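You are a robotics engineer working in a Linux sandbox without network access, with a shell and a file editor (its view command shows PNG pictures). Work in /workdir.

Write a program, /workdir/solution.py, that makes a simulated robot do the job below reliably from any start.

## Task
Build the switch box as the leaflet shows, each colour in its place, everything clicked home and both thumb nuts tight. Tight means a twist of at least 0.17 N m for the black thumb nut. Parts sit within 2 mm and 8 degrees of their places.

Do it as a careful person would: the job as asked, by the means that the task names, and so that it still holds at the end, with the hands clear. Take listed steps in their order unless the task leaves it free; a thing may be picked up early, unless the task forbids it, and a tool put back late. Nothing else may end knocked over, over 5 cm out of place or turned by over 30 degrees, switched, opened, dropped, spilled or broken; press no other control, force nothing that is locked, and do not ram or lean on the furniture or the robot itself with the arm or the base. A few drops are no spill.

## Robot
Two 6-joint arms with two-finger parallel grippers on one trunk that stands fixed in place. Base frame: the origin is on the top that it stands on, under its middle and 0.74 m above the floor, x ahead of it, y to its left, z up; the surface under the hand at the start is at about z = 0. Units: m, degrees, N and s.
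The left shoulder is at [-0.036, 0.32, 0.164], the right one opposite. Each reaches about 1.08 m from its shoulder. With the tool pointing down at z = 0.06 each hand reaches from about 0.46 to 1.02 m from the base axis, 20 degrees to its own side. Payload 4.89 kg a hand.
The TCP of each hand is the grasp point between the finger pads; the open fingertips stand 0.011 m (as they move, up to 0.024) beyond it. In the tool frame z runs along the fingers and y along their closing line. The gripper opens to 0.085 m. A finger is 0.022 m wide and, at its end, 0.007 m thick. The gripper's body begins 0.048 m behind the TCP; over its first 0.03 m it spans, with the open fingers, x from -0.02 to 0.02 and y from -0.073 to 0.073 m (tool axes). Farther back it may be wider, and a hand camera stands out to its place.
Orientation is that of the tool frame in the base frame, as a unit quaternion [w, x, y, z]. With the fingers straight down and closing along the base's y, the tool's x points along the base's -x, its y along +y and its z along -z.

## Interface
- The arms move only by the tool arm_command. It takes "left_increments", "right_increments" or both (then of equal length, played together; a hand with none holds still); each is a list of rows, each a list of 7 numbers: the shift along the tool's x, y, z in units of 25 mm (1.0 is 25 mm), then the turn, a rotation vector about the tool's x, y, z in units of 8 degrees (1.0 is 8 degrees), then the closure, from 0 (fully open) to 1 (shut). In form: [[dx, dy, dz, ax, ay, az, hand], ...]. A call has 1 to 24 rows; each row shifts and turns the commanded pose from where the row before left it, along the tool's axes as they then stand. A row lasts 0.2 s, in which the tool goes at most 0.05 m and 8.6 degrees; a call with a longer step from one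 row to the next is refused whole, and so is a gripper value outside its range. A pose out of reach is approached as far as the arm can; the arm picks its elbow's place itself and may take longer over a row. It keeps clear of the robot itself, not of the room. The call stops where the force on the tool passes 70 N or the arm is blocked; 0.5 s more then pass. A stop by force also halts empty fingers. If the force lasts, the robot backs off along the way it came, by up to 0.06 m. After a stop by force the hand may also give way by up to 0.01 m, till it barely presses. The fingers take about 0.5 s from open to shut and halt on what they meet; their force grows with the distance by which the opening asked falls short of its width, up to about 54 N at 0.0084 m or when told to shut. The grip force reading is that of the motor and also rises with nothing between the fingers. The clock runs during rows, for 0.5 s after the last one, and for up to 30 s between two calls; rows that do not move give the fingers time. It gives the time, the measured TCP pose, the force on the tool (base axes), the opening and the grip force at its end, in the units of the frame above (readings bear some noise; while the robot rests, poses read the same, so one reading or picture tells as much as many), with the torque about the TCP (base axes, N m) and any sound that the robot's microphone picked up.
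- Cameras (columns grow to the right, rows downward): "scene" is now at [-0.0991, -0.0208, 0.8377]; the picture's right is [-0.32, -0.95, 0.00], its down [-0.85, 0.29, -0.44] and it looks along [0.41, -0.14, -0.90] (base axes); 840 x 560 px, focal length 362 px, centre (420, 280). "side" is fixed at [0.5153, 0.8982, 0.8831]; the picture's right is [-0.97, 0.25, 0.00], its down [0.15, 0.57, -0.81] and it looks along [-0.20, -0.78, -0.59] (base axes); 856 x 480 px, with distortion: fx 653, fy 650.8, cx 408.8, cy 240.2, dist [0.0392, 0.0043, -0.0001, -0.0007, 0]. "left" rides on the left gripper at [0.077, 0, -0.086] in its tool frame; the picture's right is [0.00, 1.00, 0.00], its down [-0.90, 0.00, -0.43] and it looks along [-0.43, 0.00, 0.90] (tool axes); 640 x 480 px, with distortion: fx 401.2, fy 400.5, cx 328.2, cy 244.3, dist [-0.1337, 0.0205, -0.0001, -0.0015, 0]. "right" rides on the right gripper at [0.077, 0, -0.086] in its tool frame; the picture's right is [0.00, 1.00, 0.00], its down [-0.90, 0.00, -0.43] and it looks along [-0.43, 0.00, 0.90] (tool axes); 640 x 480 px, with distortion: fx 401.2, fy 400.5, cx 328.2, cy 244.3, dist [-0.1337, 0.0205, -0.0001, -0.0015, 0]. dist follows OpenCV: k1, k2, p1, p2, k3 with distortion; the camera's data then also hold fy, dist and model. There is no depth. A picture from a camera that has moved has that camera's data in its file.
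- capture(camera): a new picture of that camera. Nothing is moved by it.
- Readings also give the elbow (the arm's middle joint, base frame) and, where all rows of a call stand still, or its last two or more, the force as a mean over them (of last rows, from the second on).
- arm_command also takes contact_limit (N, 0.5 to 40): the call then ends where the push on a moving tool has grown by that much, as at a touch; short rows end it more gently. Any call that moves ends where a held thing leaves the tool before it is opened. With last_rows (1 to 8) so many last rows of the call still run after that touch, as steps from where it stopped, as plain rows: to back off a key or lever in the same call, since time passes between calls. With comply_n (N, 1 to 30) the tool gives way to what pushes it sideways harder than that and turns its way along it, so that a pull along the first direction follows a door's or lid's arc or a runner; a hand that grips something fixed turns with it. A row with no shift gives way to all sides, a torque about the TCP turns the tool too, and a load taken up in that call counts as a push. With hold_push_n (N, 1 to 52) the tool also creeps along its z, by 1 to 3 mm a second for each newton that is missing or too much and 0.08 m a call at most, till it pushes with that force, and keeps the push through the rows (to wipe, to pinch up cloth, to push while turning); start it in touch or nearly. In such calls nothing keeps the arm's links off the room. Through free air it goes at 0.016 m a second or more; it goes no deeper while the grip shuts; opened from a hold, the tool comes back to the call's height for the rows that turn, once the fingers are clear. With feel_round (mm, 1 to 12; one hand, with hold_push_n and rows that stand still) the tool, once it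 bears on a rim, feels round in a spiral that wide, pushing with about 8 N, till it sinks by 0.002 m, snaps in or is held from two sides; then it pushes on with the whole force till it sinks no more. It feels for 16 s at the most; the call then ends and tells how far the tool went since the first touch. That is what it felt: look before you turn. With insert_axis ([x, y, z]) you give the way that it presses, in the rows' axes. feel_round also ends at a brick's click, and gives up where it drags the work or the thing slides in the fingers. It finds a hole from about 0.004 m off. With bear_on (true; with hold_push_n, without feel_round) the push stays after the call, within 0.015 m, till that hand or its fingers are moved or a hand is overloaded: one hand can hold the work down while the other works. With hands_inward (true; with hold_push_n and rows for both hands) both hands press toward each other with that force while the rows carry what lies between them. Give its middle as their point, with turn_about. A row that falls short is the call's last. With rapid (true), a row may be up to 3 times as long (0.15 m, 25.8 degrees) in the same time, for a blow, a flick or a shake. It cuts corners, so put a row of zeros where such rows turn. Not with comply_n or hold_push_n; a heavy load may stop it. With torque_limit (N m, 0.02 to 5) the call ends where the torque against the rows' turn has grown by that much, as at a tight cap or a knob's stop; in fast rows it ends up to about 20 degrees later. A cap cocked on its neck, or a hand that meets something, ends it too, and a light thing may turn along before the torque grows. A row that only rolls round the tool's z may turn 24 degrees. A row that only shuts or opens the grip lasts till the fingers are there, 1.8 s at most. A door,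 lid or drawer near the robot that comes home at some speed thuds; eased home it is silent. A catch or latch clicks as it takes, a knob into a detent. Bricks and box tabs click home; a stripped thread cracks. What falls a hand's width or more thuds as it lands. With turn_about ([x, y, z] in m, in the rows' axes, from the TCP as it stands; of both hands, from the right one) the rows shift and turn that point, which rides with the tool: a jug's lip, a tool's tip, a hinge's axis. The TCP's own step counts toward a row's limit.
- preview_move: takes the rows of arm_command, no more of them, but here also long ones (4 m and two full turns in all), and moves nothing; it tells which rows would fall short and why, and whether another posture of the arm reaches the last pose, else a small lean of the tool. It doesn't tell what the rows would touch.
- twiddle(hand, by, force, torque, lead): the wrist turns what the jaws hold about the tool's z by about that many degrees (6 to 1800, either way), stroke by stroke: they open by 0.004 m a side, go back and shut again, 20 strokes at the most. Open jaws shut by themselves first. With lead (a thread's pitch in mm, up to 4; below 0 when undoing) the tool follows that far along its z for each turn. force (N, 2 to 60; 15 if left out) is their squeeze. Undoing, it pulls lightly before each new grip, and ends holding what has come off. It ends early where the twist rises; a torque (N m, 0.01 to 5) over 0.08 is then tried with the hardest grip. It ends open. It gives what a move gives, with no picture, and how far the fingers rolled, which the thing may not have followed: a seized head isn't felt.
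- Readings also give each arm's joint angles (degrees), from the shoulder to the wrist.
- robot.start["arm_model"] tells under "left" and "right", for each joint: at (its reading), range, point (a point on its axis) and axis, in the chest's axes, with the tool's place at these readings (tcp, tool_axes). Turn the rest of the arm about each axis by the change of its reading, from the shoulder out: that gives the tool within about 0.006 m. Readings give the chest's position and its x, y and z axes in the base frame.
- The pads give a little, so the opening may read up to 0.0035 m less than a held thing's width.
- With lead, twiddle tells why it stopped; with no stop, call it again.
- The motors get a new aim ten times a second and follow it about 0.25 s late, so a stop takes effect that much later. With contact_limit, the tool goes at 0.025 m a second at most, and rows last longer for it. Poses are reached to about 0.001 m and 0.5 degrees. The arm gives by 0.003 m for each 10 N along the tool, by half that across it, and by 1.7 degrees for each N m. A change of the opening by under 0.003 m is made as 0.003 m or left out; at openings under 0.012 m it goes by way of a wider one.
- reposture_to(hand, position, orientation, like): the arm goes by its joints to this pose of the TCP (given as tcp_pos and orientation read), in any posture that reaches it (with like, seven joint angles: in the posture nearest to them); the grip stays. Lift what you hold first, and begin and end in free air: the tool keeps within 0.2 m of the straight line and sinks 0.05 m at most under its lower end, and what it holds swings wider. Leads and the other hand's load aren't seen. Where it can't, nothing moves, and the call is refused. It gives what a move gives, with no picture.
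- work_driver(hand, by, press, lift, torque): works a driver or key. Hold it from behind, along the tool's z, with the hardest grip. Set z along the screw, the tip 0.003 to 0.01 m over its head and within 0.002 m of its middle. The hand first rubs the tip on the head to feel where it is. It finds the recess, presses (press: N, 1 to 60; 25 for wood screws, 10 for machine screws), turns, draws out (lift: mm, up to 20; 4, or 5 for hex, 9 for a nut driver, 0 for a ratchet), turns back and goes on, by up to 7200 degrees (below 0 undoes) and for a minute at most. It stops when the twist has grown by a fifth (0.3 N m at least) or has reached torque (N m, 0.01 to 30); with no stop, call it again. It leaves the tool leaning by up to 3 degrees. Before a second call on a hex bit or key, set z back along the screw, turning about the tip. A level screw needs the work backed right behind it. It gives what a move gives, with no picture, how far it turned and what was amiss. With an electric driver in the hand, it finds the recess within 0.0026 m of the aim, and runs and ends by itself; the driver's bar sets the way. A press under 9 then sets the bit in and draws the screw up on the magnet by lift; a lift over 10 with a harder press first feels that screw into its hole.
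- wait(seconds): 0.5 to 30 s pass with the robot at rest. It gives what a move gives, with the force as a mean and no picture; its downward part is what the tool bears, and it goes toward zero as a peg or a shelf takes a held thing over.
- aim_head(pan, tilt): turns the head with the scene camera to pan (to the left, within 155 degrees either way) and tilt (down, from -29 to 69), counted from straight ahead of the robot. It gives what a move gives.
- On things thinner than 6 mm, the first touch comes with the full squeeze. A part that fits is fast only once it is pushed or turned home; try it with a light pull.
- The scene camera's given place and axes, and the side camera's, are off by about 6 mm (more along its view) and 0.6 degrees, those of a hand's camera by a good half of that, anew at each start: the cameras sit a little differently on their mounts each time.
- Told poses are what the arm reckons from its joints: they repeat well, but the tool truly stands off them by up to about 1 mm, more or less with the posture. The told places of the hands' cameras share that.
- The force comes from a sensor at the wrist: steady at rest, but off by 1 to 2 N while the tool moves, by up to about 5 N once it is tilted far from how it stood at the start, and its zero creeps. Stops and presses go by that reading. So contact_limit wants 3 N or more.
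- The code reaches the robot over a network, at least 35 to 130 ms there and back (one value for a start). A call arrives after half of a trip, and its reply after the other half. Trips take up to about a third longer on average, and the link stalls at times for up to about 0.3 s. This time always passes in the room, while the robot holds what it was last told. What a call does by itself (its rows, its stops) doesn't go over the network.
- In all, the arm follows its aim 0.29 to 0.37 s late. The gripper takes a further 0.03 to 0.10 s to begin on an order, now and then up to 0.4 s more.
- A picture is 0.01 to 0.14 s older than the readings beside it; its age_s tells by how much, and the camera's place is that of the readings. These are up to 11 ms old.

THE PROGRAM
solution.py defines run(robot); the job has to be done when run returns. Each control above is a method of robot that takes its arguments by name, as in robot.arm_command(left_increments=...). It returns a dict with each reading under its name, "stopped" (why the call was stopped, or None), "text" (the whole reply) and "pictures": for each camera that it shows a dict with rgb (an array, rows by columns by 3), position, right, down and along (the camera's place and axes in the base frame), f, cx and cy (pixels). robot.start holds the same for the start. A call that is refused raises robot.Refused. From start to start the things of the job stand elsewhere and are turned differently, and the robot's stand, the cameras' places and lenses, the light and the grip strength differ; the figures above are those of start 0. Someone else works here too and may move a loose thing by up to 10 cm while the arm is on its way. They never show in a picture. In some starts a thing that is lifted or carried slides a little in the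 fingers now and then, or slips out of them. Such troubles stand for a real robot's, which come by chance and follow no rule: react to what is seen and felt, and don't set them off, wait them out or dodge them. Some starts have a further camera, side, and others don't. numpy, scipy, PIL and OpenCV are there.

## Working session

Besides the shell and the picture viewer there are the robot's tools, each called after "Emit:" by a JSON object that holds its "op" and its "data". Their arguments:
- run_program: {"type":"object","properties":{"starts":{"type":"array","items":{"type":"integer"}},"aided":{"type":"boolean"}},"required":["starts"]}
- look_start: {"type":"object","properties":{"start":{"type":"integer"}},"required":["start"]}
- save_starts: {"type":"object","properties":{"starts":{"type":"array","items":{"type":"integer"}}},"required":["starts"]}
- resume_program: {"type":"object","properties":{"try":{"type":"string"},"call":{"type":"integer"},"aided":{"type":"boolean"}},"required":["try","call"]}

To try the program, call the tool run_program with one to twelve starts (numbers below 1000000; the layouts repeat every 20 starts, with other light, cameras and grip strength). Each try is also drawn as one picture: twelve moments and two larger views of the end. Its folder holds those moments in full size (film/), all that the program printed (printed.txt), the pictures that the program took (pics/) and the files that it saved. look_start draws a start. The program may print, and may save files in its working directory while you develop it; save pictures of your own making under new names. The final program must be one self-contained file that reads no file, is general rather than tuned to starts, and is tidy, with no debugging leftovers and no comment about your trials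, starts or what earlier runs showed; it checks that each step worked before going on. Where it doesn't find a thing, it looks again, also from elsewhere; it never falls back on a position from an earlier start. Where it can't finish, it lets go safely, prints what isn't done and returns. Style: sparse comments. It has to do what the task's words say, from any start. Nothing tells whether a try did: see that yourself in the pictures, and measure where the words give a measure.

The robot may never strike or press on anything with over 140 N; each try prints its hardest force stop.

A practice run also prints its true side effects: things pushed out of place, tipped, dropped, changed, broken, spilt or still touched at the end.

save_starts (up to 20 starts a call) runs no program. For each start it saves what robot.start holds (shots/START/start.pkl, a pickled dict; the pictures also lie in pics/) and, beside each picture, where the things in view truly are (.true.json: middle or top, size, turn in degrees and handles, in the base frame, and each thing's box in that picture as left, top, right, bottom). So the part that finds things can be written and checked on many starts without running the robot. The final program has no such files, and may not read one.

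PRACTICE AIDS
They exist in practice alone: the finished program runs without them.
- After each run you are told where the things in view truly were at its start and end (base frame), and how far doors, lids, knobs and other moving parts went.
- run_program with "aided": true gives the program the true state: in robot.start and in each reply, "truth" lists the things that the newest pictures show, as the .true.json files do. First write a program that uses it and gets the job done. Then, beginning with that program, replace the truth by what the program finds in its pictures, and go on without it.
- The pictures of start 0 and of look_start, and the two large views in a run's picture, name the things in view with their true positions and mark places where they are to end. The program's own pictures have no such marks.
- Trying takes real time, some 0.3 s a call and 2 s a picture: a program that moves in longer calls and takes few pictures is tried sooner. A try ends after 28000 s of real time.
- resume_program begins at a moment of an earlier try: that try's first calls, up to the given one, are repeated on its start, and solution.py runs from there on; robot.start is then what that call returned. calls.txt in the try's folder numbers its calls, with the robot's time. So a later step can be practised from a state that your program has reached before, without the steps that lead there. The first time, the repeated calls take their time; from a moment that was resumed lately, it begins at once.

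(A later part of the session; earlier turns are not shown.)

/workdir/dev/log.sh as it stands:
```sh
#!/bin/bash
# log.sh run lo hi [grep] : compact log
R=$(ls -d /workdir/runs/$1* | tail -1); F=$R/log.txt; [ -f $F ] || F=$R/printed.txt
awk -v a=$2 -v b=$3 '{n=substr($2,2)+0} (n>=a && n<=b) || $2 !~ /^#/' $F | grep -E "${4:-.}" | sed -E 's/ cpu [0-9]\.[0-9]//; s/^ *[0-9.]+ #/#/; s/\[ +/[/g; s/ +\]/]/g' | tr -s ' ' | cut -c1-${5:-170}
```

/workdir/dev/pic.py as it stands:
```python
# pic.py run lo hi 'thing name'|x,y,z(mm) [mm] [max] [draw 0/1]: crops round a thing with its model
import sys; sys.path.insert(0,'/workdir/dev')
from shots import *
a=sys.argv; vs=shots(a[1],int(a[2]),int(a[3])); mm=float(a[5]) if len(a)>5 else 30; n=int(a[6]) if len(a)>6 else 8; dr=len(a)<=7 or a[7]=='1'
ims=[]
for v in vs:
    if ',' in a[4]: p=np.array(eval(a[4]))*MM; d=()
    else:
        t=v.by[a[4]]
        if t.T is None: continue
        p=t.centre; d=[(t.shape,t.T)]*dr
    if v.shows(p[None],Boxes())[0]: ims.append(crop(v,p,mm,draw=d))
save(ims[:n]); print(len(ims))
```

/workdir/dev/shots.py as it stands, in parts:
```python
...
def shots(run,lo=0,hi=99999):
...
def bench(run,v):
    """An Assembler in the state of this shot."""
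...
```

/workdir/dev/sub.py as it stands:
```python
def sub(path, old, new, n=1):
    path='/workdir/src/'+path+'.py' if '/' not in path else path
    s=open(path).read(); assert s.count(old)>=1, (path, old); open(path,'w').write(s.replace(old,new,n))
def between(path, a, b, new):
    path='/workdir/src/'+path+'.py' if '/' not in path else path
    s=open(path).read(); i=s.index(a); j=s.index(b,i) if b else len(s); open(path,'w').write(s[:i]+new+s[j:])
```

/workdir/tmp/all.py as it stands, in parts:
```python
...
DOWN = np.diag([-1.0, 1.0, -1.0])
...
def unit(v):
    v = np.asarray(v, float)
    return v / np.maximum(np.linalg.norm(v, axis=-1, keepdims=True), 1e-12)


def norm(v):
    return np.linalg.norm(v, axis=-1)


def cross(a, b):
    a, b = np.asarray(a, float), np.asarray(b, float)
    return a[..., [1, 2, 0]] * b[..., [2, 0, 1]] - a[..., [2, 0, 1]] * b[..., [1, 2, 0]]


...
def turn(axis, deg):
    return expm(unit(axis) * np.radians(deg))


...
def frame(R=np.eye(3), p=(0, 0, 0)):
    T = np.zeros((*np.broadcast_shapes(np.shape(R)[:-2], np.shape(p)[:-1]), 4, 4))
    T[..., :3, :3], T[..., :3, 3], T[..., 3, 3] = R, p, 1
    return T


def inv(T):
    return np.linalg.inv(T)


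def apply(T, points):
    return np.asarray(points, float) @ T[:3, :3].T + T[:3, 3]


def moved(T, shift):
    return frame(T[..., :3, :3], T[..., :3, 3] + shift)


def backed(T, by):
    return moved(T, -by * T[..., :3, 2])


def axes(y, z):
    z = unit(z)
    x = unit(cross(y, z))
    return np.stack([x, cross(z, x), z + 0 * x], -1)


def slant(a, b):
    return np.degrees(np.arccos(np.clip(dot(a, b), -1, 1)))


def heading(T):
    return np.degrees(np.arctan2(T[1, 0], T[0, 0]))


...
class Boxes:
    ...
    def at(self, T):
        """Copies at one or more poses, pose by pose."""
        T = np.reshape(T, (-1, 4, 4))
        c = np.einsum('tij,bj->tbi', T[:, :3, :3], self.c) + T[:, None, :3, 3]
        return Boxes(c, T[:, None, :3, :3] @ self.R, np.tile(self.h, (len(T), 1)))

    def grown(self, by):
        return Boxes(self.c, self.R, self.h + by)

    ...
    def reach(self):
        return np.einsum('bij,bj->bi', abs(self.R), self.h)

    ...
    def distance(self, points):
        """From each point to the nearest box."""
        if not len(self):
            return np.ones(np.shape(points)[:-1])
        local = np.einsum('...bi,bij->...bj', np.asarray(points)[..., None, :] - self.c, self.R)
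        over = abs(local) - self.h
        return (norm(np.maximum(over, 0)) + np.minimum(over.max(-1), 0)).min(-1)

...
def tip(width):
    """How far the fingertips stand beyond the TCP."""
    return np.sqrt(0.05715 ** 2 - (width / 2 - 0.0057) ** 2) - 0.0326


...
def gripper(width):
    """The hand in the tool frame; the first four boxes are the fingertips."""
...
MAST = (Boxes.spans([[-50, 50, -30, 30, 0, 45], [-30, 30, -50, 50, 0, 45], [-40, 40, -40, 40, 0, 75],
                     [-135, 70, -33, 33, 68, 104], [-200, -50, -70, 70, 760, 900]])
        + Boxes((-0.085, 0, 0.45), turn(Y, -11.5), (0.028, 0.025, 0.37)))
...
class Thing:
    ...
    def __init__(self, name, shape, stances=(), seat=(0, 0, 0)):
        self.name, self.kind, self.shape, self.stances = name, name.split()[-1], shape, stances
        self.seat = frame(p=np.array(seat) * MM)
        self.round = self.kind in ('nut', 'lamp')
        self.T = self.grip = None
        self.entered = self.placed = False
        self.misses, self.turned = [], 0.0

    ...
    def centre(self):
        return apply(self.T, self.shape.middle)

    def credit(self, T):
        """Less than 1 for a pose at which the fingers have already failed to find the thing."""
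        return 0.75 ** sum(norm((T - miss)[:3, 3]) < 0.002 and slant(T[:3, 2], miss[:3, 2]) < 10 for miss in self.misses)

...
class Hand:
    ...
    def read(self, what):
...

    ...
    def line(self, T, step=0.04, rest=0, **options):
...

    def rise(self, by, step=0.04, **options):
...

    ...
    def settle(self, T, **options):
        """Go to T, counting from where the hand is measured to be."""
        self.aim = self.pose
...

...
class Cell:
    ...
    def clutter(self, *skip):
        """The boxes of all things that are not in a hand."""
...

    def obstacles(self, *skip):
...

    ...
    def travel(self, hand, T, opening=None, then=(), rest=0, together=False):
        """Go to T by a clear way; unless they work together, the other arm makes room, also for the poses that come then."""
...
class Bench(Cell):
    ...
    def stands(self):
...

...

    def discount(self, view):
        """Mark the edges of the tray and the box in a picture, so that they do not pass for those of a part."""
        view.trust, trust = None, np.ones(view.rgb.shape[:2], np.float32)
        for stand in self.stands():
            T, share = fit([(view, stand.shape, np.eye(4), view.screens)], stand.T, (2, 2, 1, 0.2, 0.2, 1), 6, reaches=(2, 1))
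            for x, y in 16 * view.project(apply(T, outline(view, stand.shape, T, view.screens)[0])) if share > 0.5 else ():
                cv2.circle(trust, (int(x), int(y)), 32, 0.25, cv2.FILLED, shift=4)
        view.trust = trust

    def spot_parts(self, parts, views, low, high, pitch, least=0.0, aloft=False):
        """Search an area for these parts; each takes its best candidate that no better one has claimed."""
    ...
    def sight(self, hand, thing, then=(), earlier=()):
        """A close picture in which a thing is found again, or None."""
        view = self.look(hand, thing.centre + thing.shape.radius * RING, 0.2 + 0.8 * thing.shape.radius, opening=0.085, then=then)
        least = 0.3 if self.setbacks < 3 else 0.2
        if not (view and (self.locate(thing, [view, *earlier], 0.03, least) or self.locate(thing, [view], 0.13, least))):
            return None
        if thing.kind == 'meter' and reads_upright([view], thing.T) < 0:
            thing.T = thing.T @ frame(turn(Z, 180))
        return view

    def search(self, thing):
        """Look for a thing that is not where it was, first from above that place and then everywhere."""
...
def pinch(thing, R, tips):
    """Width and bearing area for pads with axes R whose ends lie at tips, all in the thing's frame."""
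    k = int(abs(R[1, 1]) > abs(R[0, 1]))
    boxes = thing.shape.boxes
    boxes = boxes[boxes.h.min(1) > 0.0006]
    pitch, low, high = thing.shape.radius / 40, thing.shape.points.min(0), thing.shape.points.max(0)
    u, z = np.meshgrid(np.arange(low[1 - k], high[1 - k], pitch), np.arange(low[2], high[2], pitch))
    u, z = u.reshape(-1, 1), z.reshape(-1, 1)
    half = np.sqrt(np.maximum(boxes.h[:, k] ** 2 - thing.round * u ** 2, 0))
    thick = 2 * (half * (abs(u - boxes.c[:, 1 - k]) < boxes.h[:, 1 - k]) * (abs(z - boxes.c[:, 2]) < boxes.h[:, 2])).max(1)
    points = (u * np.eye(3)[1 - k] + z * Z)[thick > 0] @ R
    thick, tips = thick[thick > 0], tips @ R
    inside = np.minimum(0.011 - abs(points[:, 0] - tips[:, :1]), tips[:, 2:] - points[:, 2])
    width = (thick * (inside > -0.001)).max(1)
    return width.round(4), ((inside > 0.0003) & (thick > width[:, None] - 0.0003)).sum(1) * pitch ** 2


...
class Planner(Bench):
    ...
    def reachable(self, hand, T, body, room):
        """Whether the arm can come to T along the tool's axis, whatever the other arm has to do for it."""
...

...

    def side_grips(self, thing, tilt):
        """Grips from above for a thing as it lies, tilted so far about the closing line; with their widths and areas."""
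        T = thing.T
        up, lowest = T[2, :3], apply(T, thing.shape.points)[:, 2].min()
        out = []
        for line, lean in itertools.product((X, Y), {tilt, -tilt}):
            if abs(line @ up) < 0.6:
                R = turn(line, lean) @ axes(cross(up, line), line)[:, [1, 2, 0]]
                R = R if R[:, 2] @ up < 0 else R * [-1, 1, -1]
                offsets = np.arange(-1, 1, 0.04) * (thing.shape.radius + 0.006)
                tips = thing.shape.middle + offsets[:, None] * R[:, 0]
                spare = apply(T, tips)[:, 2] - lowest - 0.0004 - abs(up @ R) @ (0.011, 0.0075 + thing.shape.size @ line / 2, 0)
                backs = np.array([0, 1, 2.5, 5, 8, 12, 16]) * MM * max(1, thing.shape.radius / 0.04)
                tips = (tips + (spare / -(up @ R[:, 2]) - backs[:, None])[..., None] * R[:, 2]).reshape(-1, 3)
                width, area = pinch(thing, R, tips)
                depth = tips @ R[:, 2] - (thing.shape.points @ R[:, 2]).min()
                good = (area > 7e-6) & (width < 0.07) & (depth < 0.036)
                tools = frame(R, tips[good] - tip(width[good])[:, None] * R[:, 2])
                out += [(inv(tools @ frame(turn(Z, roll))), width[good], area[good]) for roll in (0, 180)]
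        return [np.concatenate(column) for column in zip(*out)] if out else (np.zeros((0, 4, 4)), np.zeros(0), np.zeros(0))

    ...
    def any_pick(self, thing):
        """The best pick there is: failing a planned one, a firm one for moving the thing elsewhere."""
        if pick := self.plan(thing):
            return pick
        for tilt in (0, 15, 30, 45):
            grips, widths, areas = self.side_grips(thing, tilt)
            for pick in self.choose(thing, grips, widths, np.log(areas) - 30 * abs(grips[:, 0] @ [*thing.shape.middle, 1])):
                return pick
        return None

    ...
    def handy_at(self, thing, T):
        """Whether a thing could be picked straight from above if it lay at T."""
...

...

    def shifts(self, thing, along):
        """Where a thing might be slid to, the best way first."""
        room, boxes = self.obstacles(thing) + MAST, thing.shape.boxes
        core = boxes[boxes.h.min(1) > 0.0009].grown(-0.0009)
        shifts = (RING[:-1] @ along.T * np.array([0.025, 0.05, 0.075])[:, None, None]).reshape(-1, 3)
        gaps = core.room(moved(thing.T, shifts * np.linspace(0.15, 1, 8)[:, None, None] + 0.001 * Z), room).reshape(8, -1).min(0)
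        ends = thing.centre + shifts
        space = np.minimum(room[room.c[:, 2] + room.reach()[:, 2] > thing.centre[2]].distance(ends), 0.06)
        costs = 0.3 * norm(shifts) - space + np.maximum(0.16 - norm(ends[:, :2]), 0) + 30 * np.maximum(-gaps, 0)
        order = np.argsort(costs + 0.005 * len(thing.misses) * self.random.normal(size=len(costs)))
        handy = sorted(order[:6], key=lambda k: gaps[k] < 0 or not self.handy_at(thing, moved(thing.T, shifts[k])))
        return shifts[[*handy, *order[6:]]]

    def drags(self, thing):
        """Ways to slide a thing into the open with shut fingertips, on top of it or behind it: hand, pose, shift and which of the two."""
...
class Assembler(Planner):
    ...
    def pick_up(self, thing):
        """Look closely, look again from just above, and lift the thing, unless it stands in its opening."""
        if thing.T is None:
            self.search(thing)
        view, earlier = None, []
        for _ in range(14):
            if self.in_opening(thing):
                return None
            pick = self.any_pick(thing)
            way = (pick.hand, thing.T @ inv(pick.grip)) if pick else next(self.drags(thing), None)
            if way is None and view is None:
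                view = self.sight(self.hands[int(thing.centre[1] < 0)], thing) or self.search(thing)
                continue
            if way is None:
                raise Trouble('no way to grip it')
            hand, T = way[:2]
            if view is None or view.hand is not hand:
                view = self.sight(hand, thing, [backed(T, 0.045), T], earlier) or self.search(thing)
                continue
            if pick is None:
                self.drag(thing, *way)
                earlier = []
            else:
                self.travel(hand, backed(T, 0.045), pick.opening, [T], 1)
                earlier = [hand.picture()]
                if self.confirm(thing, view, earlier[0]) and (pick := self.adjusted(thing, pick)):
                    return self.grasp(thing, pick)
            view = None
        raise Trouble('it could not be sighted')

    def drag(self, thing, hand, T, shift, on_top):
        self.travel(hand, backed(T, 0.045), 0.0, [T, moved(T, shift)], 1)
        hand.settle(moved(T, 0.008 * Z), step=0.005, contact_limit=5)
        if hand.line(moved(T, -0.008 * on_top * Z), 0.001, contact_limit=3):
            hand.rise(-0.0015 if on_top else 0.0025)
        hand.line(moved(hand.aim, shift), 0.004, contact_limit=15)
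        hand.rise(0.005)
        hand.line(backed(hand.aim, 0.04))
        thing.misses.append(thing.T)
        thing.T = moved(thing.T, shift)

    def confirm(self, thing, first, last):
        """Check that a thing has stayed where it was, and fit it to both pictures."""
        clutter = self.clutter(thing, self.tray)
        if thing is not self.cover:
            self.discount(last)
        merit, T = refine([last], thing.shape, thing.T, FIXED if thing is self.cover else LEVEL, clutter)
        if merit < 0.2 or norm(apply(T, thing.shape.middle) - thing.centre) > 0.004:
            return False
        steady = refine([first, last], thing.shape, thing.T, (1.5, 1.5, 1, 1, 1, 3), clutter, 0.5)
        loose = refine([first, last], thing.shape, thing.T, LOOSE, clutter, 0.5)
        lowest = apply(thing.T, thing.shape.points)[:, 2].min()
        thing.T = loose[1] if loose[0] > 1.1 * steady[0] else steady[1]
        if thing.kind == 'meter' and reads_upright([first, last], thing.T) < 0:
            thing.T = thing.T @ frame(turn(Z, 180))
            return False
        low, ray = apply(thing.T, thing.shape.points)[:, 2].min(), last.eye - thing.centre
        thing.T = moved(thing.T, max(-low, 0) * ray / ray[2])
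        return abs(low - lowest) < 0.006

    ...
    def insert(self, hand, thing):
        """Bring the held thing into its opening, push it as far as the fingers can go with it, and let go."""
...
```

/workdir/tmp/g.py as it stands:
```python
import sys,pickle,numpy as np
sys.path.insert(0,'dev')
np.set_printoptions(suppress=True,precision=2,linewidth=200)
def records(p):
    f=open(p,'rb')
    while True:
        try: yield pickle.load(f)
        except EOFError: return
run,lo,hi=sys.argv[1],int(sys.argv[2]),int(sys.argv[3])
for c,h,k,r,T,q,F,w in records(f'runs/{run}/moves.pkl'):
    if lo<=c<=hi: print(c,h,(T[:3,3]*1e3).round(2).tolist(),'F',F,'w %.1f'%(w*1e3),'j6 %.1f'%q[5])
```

```bash
cd /workdir && cat > tmp/e1.py <<'EOF'
import sys; sys.path.insert(0,'dev')
from sub import *
sub('h_grasp','''    k = int(abs(R[1, 1]) > abs(R[0, 1]))
    boxes = thing.shape.boxes
''','''    k = np.argmax(abs(R[:, 1]))
    if k == 2:
        off = (thing.shape.middle - tips) @ R
        inside = np.minimum(0.011 - abs(off[:, 0]), -off[:, 2])
        return np.full(len(tips), thing.shape.size[2].round(4)), np.clip(inside, 0, 0.005) * 0.005
    boxes = thing.shape.boxes
''')
sub('h_grasp','''    def side_grips(self, thing, tilt):''','''    def side_grips(self, thing, tilt, lines=(X, Y)):''')
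sub('h_grasp','''itertools.product((X, Y), {tilt, -tilt})''','''itertools.product(lines, {tilt, -tilt})''')
sub('h_grasp','''        for tilt in (0, 15, 30, 45):
            grips, widths, areas = self.side_grips(thing, tilt)
''','''        for lines, tilt in itertools.product([(X, Y), (Z,)][:1 + (thing.kind != 'rocker')], (0, 15, 30, 45)):
            grips, widths, areas = self.side_grips(thing, tilt, lines)
''')
between('h_grasp','    def shifts(self',None,'''    def shifts(self, thing, fixed, loose):
        """Where a thing might be slid to, the best way first."""
        boxes, room = thing.shape.boxes, fixed + loose
        core = boxes[boxes.h.min(1) > 0.0009].grown(-0.0009)
        along = heading(min(self.stands(), key=lambda stand: norm(stand.centre - thing.centre)).T)
        shifts = np.array([length * turn(Z, along + a) @ X for length in (0.03, 0.06, 0.09) for a in range(0, 360, 15)])
        path = moved(thing.T, shifts * np.linspace(0.1, 1, 10)[:, None, None] + 0.001 * Z)
        jam, shove = (np.maximum(-core.room(path, boxes).reshape(10, -1).min(0), 0) for boxes in (fixed, loose))
        ends = thing.centre + shifts
        space = np.minimum(room[room.c[:, 2] + room.reach()[:, 2] > thing.centre[2]].distance(ends), 0.06)
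        costs = 0.3 * norm(shifts) - space + np.maximum(0.16 - norm(ends[:, :2]), 0) + 30 * jam + 5 * shove
        order = np.argsort(costs + 0.01 * min(thing.pushed, 2) * self.random.normal(size=len(costs)))
        handy = sorted(order[:6], key=lambda k: jam[k] > 0 or not self.handy_at(thing, moved(thing.T, shifts[k])))
        return shifts[[*handy, *order[6:]]]

    def pushes(self, thing):
        """Ways to slide a thing into the open with shut fingertips behind it: hand, pose and shift."""
        room, points, tips = self.obstacles(thing), apply(thing.T, thing.shape.points), gripper(0)[:4]
        fixed = self.obstacles(*[part for part in self.parts if not part.placed]) + MAST
        loose = self.clutter(thing, *self.stands(), *[part for part in self.parts if part.placed])
        own = thing.shape.boxes.at(thing.T)
        for shift in self.shifts(thing, fixed, loose):
            way = unit(shift)
            rear = thing.centre - way * ((thing.centre - points) @ way).max()
            poses, costs = [], []
            for yaw, skew, tilt in itertools.product(range(0, 360, 90), (0, 15, -15), (0, 15, -15, 30, -30)):
                R = axes(cross(Z, way), Z) @ turn(Z, yaw + skew) @ DOWN @ turn(Y, tilt)
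                for back, aside, sink in itertools.product((0.01, 0.015, 0.02), (0, 0.004, -0.004, 0.008, -0.008), (0.004, 0)):
                    spot = rear - back * way + aside * cross(Z, way)
                    spot[2] = max(thing.centre[2] - sink, points[:, 2].min() + 0.001)
                    poses.append(frame(R, spot - R @ (-0.011 * np.sign(tilt), 0, tip(0))))
                    costs.append(abs(aside) - sink + 1e-4 * (abs(skew) + abs(tilt)))
            T, costs = np.array(poses), np.array(costs)
            good = (tips.room(T, room + own, 0.003) > 0.0005) & (tips.room(moved(T, way * 0.024), own, 0.003) < -0.002)
            T, costs = T[good], costs[good]
            for share in np.linspace(0, 1, 7):
                gaps = gripper(0).room(moved(T, share * (shift + 0.01 * way)), fixed if share else room + own, 0.004)
                T, costs = T[gaps > 0.0005], (costs - gaps / 2)[gaps > 0.0005]
            for k, hand in itertools.product(np.argsort(costs)[:12], self.hands):
                if all(self.reachable(hand, pose, gripper(0), room) for pose in (T[k], moved(T[k], shift))):
                    yield hand, T[k], shift
''')
sub('e_find',"self.misses, self.turned = [], 0.0","self.misses, self.turned, self.pushed = [], 0.0, 0")
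sub('e_find',"return 0.75 ** sum(norm((T - miss)[:3, 3]) < 0.002 and slant(T[:3, 2], miss[:3, 2]) < 10 for miss in self.misses)",
 "return 0.75 ** min(sum(norm((T - miss)[:3, 3]) < 0.002 and slant(T[:3, 2], miss[:3, 2]) < 10 for miss in self.misses), 2)")
EOF
python3 tmp/e1.py
cat > tmp/t_slide.py <<'EOF'
import time
exec(open('dev/shots.py').read())
C=[('031_start65',886,'yellow lamp'),('031_start68',1317,'green lamp'),('031_start70',855,None),('031_start72',945,None),('031_start75',953,'blue lamp'),('031_start75',984,'blue lamp'),('031_start74',151,'yellow fuse'),('031_start74',989,'relay'),('031_start76',550,'green rocker'),('031_start76',680,'blue rocker'),('031_start78',691,'red lamp'),('031_start69',677,'red lamp'),('031_start69',679,'red lamp'),('030_start48',115,None),('030_start48',209,None)]
for run,c,name in C:
    V=shots(run,c-3,c+12); v=min(V,key=lambda v:abs(v.call-c)); b=bench(run,v)
    th=b.by[name] if name else next(t for t in [*b.parts[:5],b.cover,*b.parts[5:]] if not t.placed)
    if th.T is None: print(run,c,'none'); continue
    t=time.time(); p=b.any_pick(th); t1=time.time()-t
    s='%s %d %s at %s low %.1f pen %.1f | '%(run[4:],v.call,th.name,(th.centre*1e3).round(),apply(th.T,th.shape.points)[:,2].min()*1e3,th.shape.boxes.at(th.T).gaps(b.furniture).min()*1e3)
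    if p: T=th.T@inv(p.grip); s+='pick %s w%.1f o%.1f tilt %.0f mid %s'%(p.hand.name,p.width*1e3,p.opening*1e3,slant(T[:3,2],-Z),((apply(p.grip,th.shape.middle)-[0,0,tip(p.width)])*1e3).round(1))
    t=time.time(); w=next(b.pushes(th),None); t2=time.time()-t
    if w: s+=' || push %s shift %s tilt %.0f tip %s'%(w[0].name,(w[2]*1e3).round(),slant(w[1][:3,2],-Z),((apply(w[1],[0,0,tip(0)])-th.centre)*1e3).round())
    print(s,'%.1f %.1f s'%(t1,t2),flush=True)
EOF
export OMP_NUM_THREADS=1 OPENBLAS_NUM_THREADS=1; timeout 550 python3 tmp/t_slide.py
```

```text
start65 886 yellow lamp at [263. -21.   6.] low 0.0 pen 30.0 | pick left w28.6 o39.6 tilt 6 mid [-7.5  0.  -3.4] || push left shift [-58.  16.   0.] tilt 15 tip [32.  7. -1.] 0.4 1.0 s
start68 1317 green lamp at [ 85. -48.   6.] low 0.0 pen 30.0 | pick left w10.6 o21.6 tilt 45 mid [-0.8  0.   7.1] || push left shift [ 43. -42.   0.] tilt 30 tip [-18.  18.   1.] 0.5 1.6 s
start70 855 blue lamp at [ 400. -145.    6.] low -0.1 pen 30.0 |  || push left shift [ 52. -30.   0.] tilt 15 tip [-9. 26.  3.] 0.6 1.0 s
start72 945 blue lamp at [ 401. -146.    6.] low 0.0 pen 30.0 | pick left w28.6 o33.6 tilt 6 mid [ 9.2  0.  -2.4] || push left shift [ 45. -78.   0.] tilt 30 tip [ 4. 28.  5.] 0.3 2.0 s
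start75 953 blue lamp at [392. 125.   6.] low -0.0 pen 30.0 |  || push left shift [14. 89.  0.] tilt 0 tip [  3. -35.  -4.] 0.7 2.0 s
start75 984 blue lamp at [392. 125.   8.] low 1.5 pen 30.0 |  || push left shift [14. 89.  0.] tilt 0 tip [  3. -35.  -4.] 0.7 1.6 s
start74 151 yellow fuse at [401. -89.   2.] low 0.0 pen 30.0 |  || push left shift [ 15. -26.   0.] tilt 15 tip [ 4. 22.  2.] 0.1 0.7 s
start74 989 relay at [333. -16.   8.] low -0.0 pen 30.0 |  || push left shift [-26.  15.   0.] tilt 15 tip [34.  2. -1.] 1.3 2.2 s
start76 550 green rocker at [95.  5.  7.] low -0.0 pen 30.0 |  || push left shift [60.  0.  0.] tilt 30 tip [-30.  -0.   1.] 0.7 1.0 s
start76 680 blue rocker at [243. 185.   7.] low 0.1 pen 30.0 |  || push right shift [-30.  52.   0.] tilt 30 tip [ 13. -20.   1.] 1.5 2.5 s
start78 691 red lamp at [ 299. -248.    6.] low 0.1 pen 30.0 | pick left w28.6 o39.6 tilt 6 mid [ 7.5  0.  -3.4] || push left shift [-87. -23.   0.] tilt 15 tip [33. -6. -1.] 0.3 3.2 s
start69 677 red lamp at [ 570. -213.    6.] low 0.0 pen -6.3 |  0.6 7.4 s
start69 679 red lamp at [ 568. -213.    6.] low -0.0 pen -4.4 |  0.6 7.2 s
start48 115 red fuse at [268. 121.  16.] low 13.3 pen 30.0 | pick right w18.2 o23.2 tilt 1 mid [-5.4 -0.   0.8] || push right shift [ 2. 60.  0.] tilt 30 tip [  9. -32.   4.] 0.1 0.6 s
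start48 209 red fuse at [265. 122.  12.] low 8.4 pen 30.0 | pick left w18.6 o29.6 tilt 15 mid [ 9.3  0.  -1.8] || push left shift [-14.  58.   0.] tilt 30 tip [ 17. -30.   5.] 0.1 0.4 s
```

```bash
cd /workdir && export OMP_NUM_THREADS=1 OPENBLAS_NUM_THREADS=1; python3 dev/pic.py 031_start69 676 700 'red lamp' 70 4; cat > tmp/t.py <<'EOF'
exec(open('dev/shots.py').read())
v=shots('031_start69',677,690)[0]; b=bench('031_start69',v); F=b.furniture
k=abs(F.c[:,1]+0.213)<0.12
print(np.c_[(F.c-F.reach())[k],(F.c+F.reach())[k]]*1e3); th=b.by['red lamp']; print(th.T, apply(th.T,th.shape.points).max(0))
EOF
python3 tmp/t.py
```

```text
8
[[ 565. -345.    0. 1000. -320.  140.]
 [ 565. -325.    0. 1000. -300.  140.]
 [ 565. -305.    0. 1000. -280.  140.]
 [ 570. -285.    0. 1000. -260.  140.]
 [ 570. -265.    0. 1000. -240.  140.]
 [ 570. -245.    0. 1000. -220.  140.]
 [ 570. -225.    0. 1000. -200.  140.]
 [ 575. -205.    0. 1000. -180.  140.]]
[[ 0.01 -1.   -0.09  0.57]
 [ 0.1   0.09 -0.99 -0.22]
 [ 0.99 -0.    0.1   0.01]
 [ 0.    0.    0.    1.  ]] [ 0.58 -0.2   0.01]
```

View /workdir/tmp/m.png

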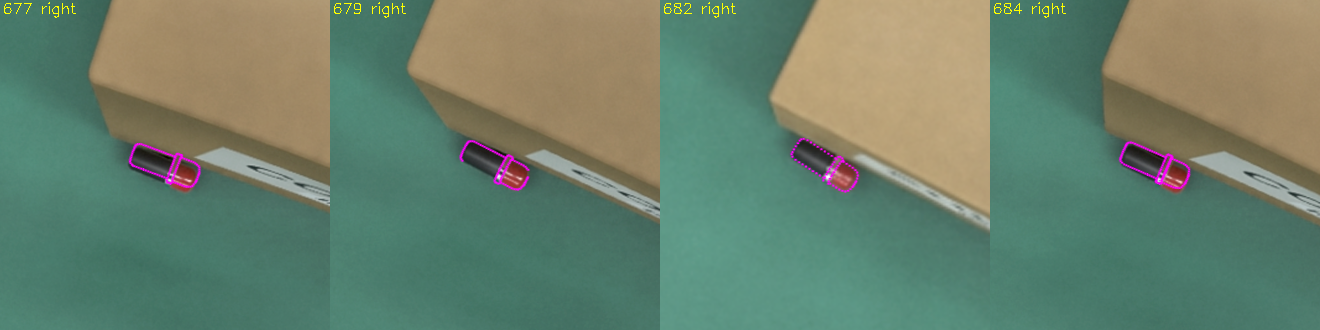

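```bash
cd /workdir && cat > tmp/e2.py <<'EOF'
import sys; sys.path.insert(0,'dev')
from sub import *
sub('g_bench','''    def discount(self, view):''','''    def trim_furniture(self, thing):
        """The furniture reaches no farther forward than a thing that lies against it."""
        depth = -thing.shape.boxes.at(thing.T).gaps(self.furniture).min()
        if 0 < depth < 0.012:
            self.furniture.c[abs(self.furniture.c[:, 1] - thing.centre[1]) < self.furniture.reach()[:, 1] + 0.06, 0] += depth

    def discount(self, view):''')
sub('g_bench','''            thing.T = thing.T @ frame(turn(Z, 180))
        return view
''','''            thing.T = thing.T @ frame(turn(Z, 180))
        self.trim_furniture(thing)
        return view
''')
sub('i_job','next(self.drags(thing), None)','next(self.pushes(thing), None)')
sub('i_job','self.drag(thing, *way)','self.slide(thing, *way)')
between('i_job','    def drag(self','    def confirm','''    def slide(self, thing, hand, T, shift):
        """Push a thing along from behind; for a flat one the fingertips feel for the floor first."""
        self.travel(hand, backed(T, 0.045), 0.0, [T, moved(T, shift)], 1)
        hand.settle(backed(T, 0.006), step=0.005, contact_limit=5)
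        if hand.settle(moved(T, -0.003 * Z * (thing.kind == 'fuse')), step=0.001, contact_limit=3):
            hand.rise(0.0018)
        hand.line(moved(hand.aim, shift + 0.01 * unit(shift)), 0.004, contact_limit=12)
        hand.line(moved(hand.aim, 0.003 * (Z - unit(shift))))
        hand.line(backed(hand.aim, 0.04))
        thing.T, thing.pushed = moved(thing.T, shift), thing.pushed + 1

''')
sub('i_job','''        lowest = apply(thing.T, thing.shape.points)[:, 2].min()
        thing.T = loose[1]''','''        if merit < 0.45 and thing is not self.cover:
            low, high = thing.centre[:2] - 0.03, thing.centre[:2] + 0.03
            rival, T = self.spot_parts([thing], [first, last], low, high, 0.001, aloft=True).get(thing, (0, None))
            if rival > 1.25 * max(steady[0], loose[0]):
                thing.T = T
                return False
        lowest = apply(thing.T, thing.shape.points)[:, 2].min()
        thing.T = loose[1]''')
EOF
python3 tmp/e2.py; sed -i "s/    t=time.time(); p=b.any_pick(th)/    b.trim_furniture(th); t=time.time(); p=b.any_pick(th)/" tmp/t_slide.py; sed -i 's/^for run,c,name in C:/for run,c,name in C[11:13]:/' tmp/t_slide.py; export OMP_NUM_THREADS=1 OPENBLAS_NUM_THREADS=1; python3 tmp/t_slide.py; dev/log.sh 031_start70 195 290; python3 tmp/g.py 031_start70 250 280
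```

```text
start69 677 red lamp at [ 570. -213.    6.] low 0.0 pen -0.0 |  0.6 7.6 s
start69 679 red lamp at [ 568. -213.    6.] low -0.0 pen -0.0 |  0.6 7.6 s
#195 spot bfuse 0.66
#195 any_pick brown fuse -> pick right w18.2 o29.2 tilt0 p[-6.4 -0. 22.9]
#197 confirm True merit 0.66 0.66 change [0. 0. 0.2] at [256.5 -78.2 2.3] low 0.2 up [1. 0. 0.05]
#204 lift 24.0 35.8:-2(0,1) 75.2:-2(0,0)
#204 pick_up brown fuse -> right
#205 gauge right 1 merit 0.38 change [-0.41 -0.02 -0.44 0.06 -0.93 -0.17] w 18.5
#205 suits right brown fuse -> False
#207 drive left -> False
#207 step_aside left -> False
#209 drive right -> False
#211 drive right -> False
#213 drive right -> False
#213 hand_over right brown fuse TROUBLE no clear way
#213 SETBACK brown fuse no clear way
#214 recover brown fuse -> None
#214 ===== brown fuse [256. -78. 2.]
#215 gauge right 1 merit 0.53 change [0.11 -0.01 -0.19 -0.13 -0.55 0.05] w 18.5
#215 suits right brown fuse -> False
#220 gauge right 2 merit 0.55 change [-0.09 -0.03 0.04 -0.22 1.98 -0.11] w 18.5
#225 hand_over right brown fuse -> True
#226 gauge left 1 merit 0.34 change [0.65 0. -0.51 -0.99 -0.19 -0.14] w 5.3
#228 register 0.77 [-0.25 -0.73 -0.04 0.05 -0.04 -0.06]
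#228 gauge left 1 merit 0.25 change [0.17 0.06 -0.1 -0.08 0.25 0.14] w 5.3
#232 register 0.84 [0.01 0.49 0.04 -0.11 0.14 0.09]
#232 register 0.79 [0.26 1.22 -0.28 0.06 -0.03 0.1]
#232 gauge left 2 merit 0.30 change [-0.06 -0.06 0.07 0.08 0.4 -0.12] w 5.0
#236 left 6.62 side [0.32 0.27] F [-0.1 0. 0.]
#238 yields left -> True
#238 enter left brown fuse -> True
#240 ! heard: snap
#241 bear 5.9:19(1,-1) 2.6:22(2,-3)* 1.6:-2(1,-1)
#243 ===== relay [212. -422. 8.]
#243 any_pick relay -> pick left w22.4 o33.4 tilt0 p[1. 0. 17.2]
#247 spot rrelay 0.69
#247 any_pick relay -> pick left w22.4 o33.4 tilt0 p[-1. 0. 17.2]
#250 drive left -> False
#252 confirm True merit 0.69 0.59 change [0.2 0. 0.2] at [211.5 -422.2 7.6] low 0.0 up [0. 1. -0.01]
#257 pick_up relay TROUBLE the grip missed
#257 SETBACK relay the grip missed
#261 drive left -> False
#261 step_aside left -> False
#263 register 0.96 [1.66 0.32 -0.02 -0. 0.01 0.5]
#263 spot rrelay 0.39
#265 spot rrelay 0.46
#265 search relay -> None
#265 recover relay -> None
#265 ===== relay [212. -423. 7.]
#265 any_pick relay -> pick left w22.4 o33.4 tilt1 p[-1. 0. 18.3]
#269 spot rrelay 0.53
#269 any_pick relay -> pick left w22.4 o33.4 tilt0 p[-0.1 -0. 17.2]
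#272 confirm True merit 0.71 0.61 change [-0.1 0.6 0.3] at [211.7 -422. 7.6] low 0.0 up [0.01 1. 0.01]
#277 pick_up relay TROUBLE the grip missed
#277 SETBACK relay the grip missed
#281 drive left -> False
#281 step_aside left -> False
#283 register 0.95 [1.42 0.63 -0.02 -0. 0. 0.21]
#283 spot rrelay 0.26
#285 spot rrelay 0.32
#285 search relay -> None
#285 recover relay -> None
#285 ===== relay [212. -422. 5.]
#285 any_pick relay -> pick left w22.4 o33.4 tilt2 p[2.1 0. 19.9]
#290 spot rrelay 0.39
#290 any_pick relay -> pick left w22.4 o33.4 tilt16 p[5.6 0. 23.9]
250 left [210.8, -428.4, 68.4] F [ 0.3 -0.5 -0.2] w 33.3 j6 128.2
251 left [206.5, -430.6, 69.4] F [ 0.2 -0.4 -0.6] w 33.3 j6 127.9
253 left [205.6, -429.3, 54.8] F [-0.2 -0.3  0.3] w 33.3 j6 128.5
254 left [206.3, -429.6, 50.0] F [ 0.1 -0.1  0.6] w 33.3 j6 128.4
255 left [206.2, -429.6, 50.1] F [ 0.1 -0.2  0.9] w 33.3 j6 128.4
256 left [206.2, -429.6, 50.1] F [ 0.1 -0.1  0.7] w 33.3 j6 128.4
257 left [206.4, -429.5, 99.6] F [ 0.2 -0.1 -0.7] w 33.3 j6 128.4
258 left [206.2, -428.9, 174.1] F [ 0.  -0.5 -0.8] w 33.3 j6 128.4
259 right [106.9, -120.1, 422.0] F [ 0.  -0.3 -0.1] w 85.1 j6 -137.7
260 left [290.2, 132.5, 570.0] F [-0.2 -0.5  0.1] w 33.3 j6 128.3
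261 left [290.4, 132.3, 569.8] F [-0.3 -0.4  0.1] w 33.3 j6 128.3
262 right [211.4, -340.7, 292.7] F [ 0.1 -0.8 -0.2] w 85.1 j6 -87.4
264 right [234.5, -372.6, 123.4] F [-0.4 -0.5  0.2] w 85.1 j6 -78.2
266 right [219.2, -270.0, 464.4] F [-0.4 -0.3 -0.4] w 85.1 j6 -77.6
267 right [141.5, -218.2, 464.7] F [-0.1 -0.4 -0.2] w 85.1 j6 -77.9
268 left [261.1, -407.2, 123.2] F [ 0.8  0.1 -0.4] w 85.1 j6 78.0
270 right [141.6, -218.2, 464.7] F [-0.1 -0.5  0. ] w 85.1 j6 -78.5
271 left [207.8, -428.7, 68.7] F [0.2 0.  0.9] w 33.7 j6 -51.6
273 left [208.3, -428.8, 64.3] F [0.4 0.1 0.4] w 33.7 j6 -51.4
274 left [208.0, -428.7, 50.5] F [0.7 0.3 0.8] w 33.7 j6 -51.4
275 left [208.0, -429.1, 46.2] F [-0.3 -0.3  0.8] w 33.7 j6 -51.4
276 left [208.0, -429.1, 46.2] F [-0.2 -0.3  0.9] w 33.7 j6 -51.4
277 left [208.0, -429.4, 96.5] F [-0.6 -0.5 -0.2] w 33.7 j6 -51.4
278 left [208.8, -428.8, 167.7] F [ 0.  -0.6 -0.4] w 33.7 j6 -51.5
279 left [138.3, 120.8, 605.4] F [0.2 0.4 0.2] w 33.7 j6 -68.3
280 left [148.3, 64.0, 564.1] F [ 0.  -0.3  0.8] w 33.7 j6 -52.1
```

```bash
cd /workdir && cat > tmp/e3.py <<'EOF'
import sys; sys.path.insert(0,'dev')
from sub import *
sub('h_grasp','''itertools.product((0.01, 0.015, 0.02), (0, 0.004, -0.004, 0.008, -0.008), (0.004, 0)):''','''itertools.product((0.011, 0.016, 0.021), np.arange(-3, 4) * 0.003, (0.005, 0)):''')
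sub('h_grasp','''                    spot[2] = max(thing.centre[2] - sink, points[:, 2].min() + 0.001)
                    poses.append(frame(R, spot - R @ (-0.011 * np.sign(tilt), 0, tip(0))))
''','''                    spot[2] = max(thing.centre[2] - sink, points[:, 2].min() + 0.001) + 0.011 * abs(R[2, 0])
                    poses.append(frame(R, spot - tip(0) * R[:, 2]))
''')
sub('h_grasp','1e-4 * (abs(skew) + abs(tilt))','1e-4 * abs(skew) + 3e-4 * abs(tilt)')
EOF
python3 tmp/e3.py; sed -i 's/^for run,c,name in C\[11:13\]:/for run,c,name in C:/' tmp/t_slide.py; export OMP_NUM_THREADS=1 OPENBLAS_NUM_THREADS=1; python3 tmp/t_slide.py
```

```text
start65 886 yellow lamp at [263. -21.   6.] low 0.0 pen 30.0 | pick left w28.6 o39.6 tilt 6 mid [-7.5  0.  -3.4] || push left shift [-58.  16.   0.] tilt 30 tip [25. -4.  5.] 0.4 1.0 s
start68 1317 green lamp at [ 85. -48.   6.] low 0.0 pen 30.0 | pick left w10.6 o21.6 tilt 45 mid [-0.8  0.   7.1] || push left shift [ 52. -30.   0.] tilt 30 tip [-20.  12.   0.] 0.5 1.2 s
start70 855 blue lamp at [ 400. -145.    6.] low -0.1 pen 30.0 |  || push left shift [ 45. -78.   0.] tilt 15 tip [-7. 31.  3.] 0.6 2.1 s
start72 945 blue lamp at [ 401. -146.    6.] low 0.0 pen 30.0 | pick left w28.6 o33.6 tilt 6 mid [ 9.2  0.  -2.4] || push left shift [45. 78.  0.] tilt 30 tip [ -6. -23.   5.] 0.3 2.6 s
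start75 953 blue lamp at [392. 125.   6.] low -0.0 pen 30.0 |  || push left shift [14. 89.  0.] tilt 15 tip [ -5. -35.  -2.] 0.7 2.5 s
start75 984 blue lamp at [392. 125.   8.] low 1.5 pen 30.0 |  || push left shift [14. 89.  0.] tilt 15 tip [ -5. -35.  -2.] 0.7 1.9 s
start74 151 yellow fuse at [401. -89.   2.] low 0.0 pen 30.0 |  || push left shift [  8. -29.   0.] tilt 0 tip [ 0. 23. -1.] 0.1 1.4 s
start74 989 relay at [333. -16.   8.] low -0.0 pen 30.0 |  || push left shift [-26.  15.   0.] tilt 30 tip [30. -7.  6.] 1.3 2.7 s
start76 550 green rocker at [95.  5.  7.] low -0.0 pen 30.0 |  || push left shift [ 58. -15.   0.] tilt 30 tip [-31.   8.   0.] 0.7 1.4 s
start76 680 blue rocker at [243. 185.   7.] low 0.1 pen 30.0 |  || push right shift [-26.  15.   0.] tilt 30 tip [ 15. -19.   6.] 1.4 1.5 s
start78 691 red lamp at [ 299. -248.    6.] low 0.1 pen 30.0 | pick left w28.6 o39.6 tilt 6 mid [ 7.5  0.  -3.4] || push left shift [-87. -23.   0.] tilt 30 tip [26.  4.  5.] 0.3 3.5 s
start69 677 red lamp at [ 570. -213.    6.] low 0.0 pen -0.0 |  || push left shift [ 0. 90.  0.] tilt 30 tip [ -6. -35.   0.] 0.6 2.4 s
start69 679 red lamp at [ 568. -213.    6.] low -0.0 pen -0.0 |  || push left shift [ 0. 90.  0.] tilt 30 tip [ -6. -35.   1.] 0.6 2.4 s
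start48 115 red fuse at [268. 121.  16.] low 13.3 pen 30.0 | pick right w18.2 o23.2 tilt 1 mid [-5.4 -0.   0.8] || push left shift [ 2. 60.  0.] tilt 15 tip [ -1. -33.   2.] 0.1 0.6 s
start48 209 red fuse at [265. 122.  12.] low 8.4 pen 30.0 | pick left w18.6 o29.6 tilt 15 mid [ 9.3  0.  -1.8] || push left shift [-14.  58.   0.] tilt 15 tip [ 11. -33.   3.] 0.1 0.5 s
```

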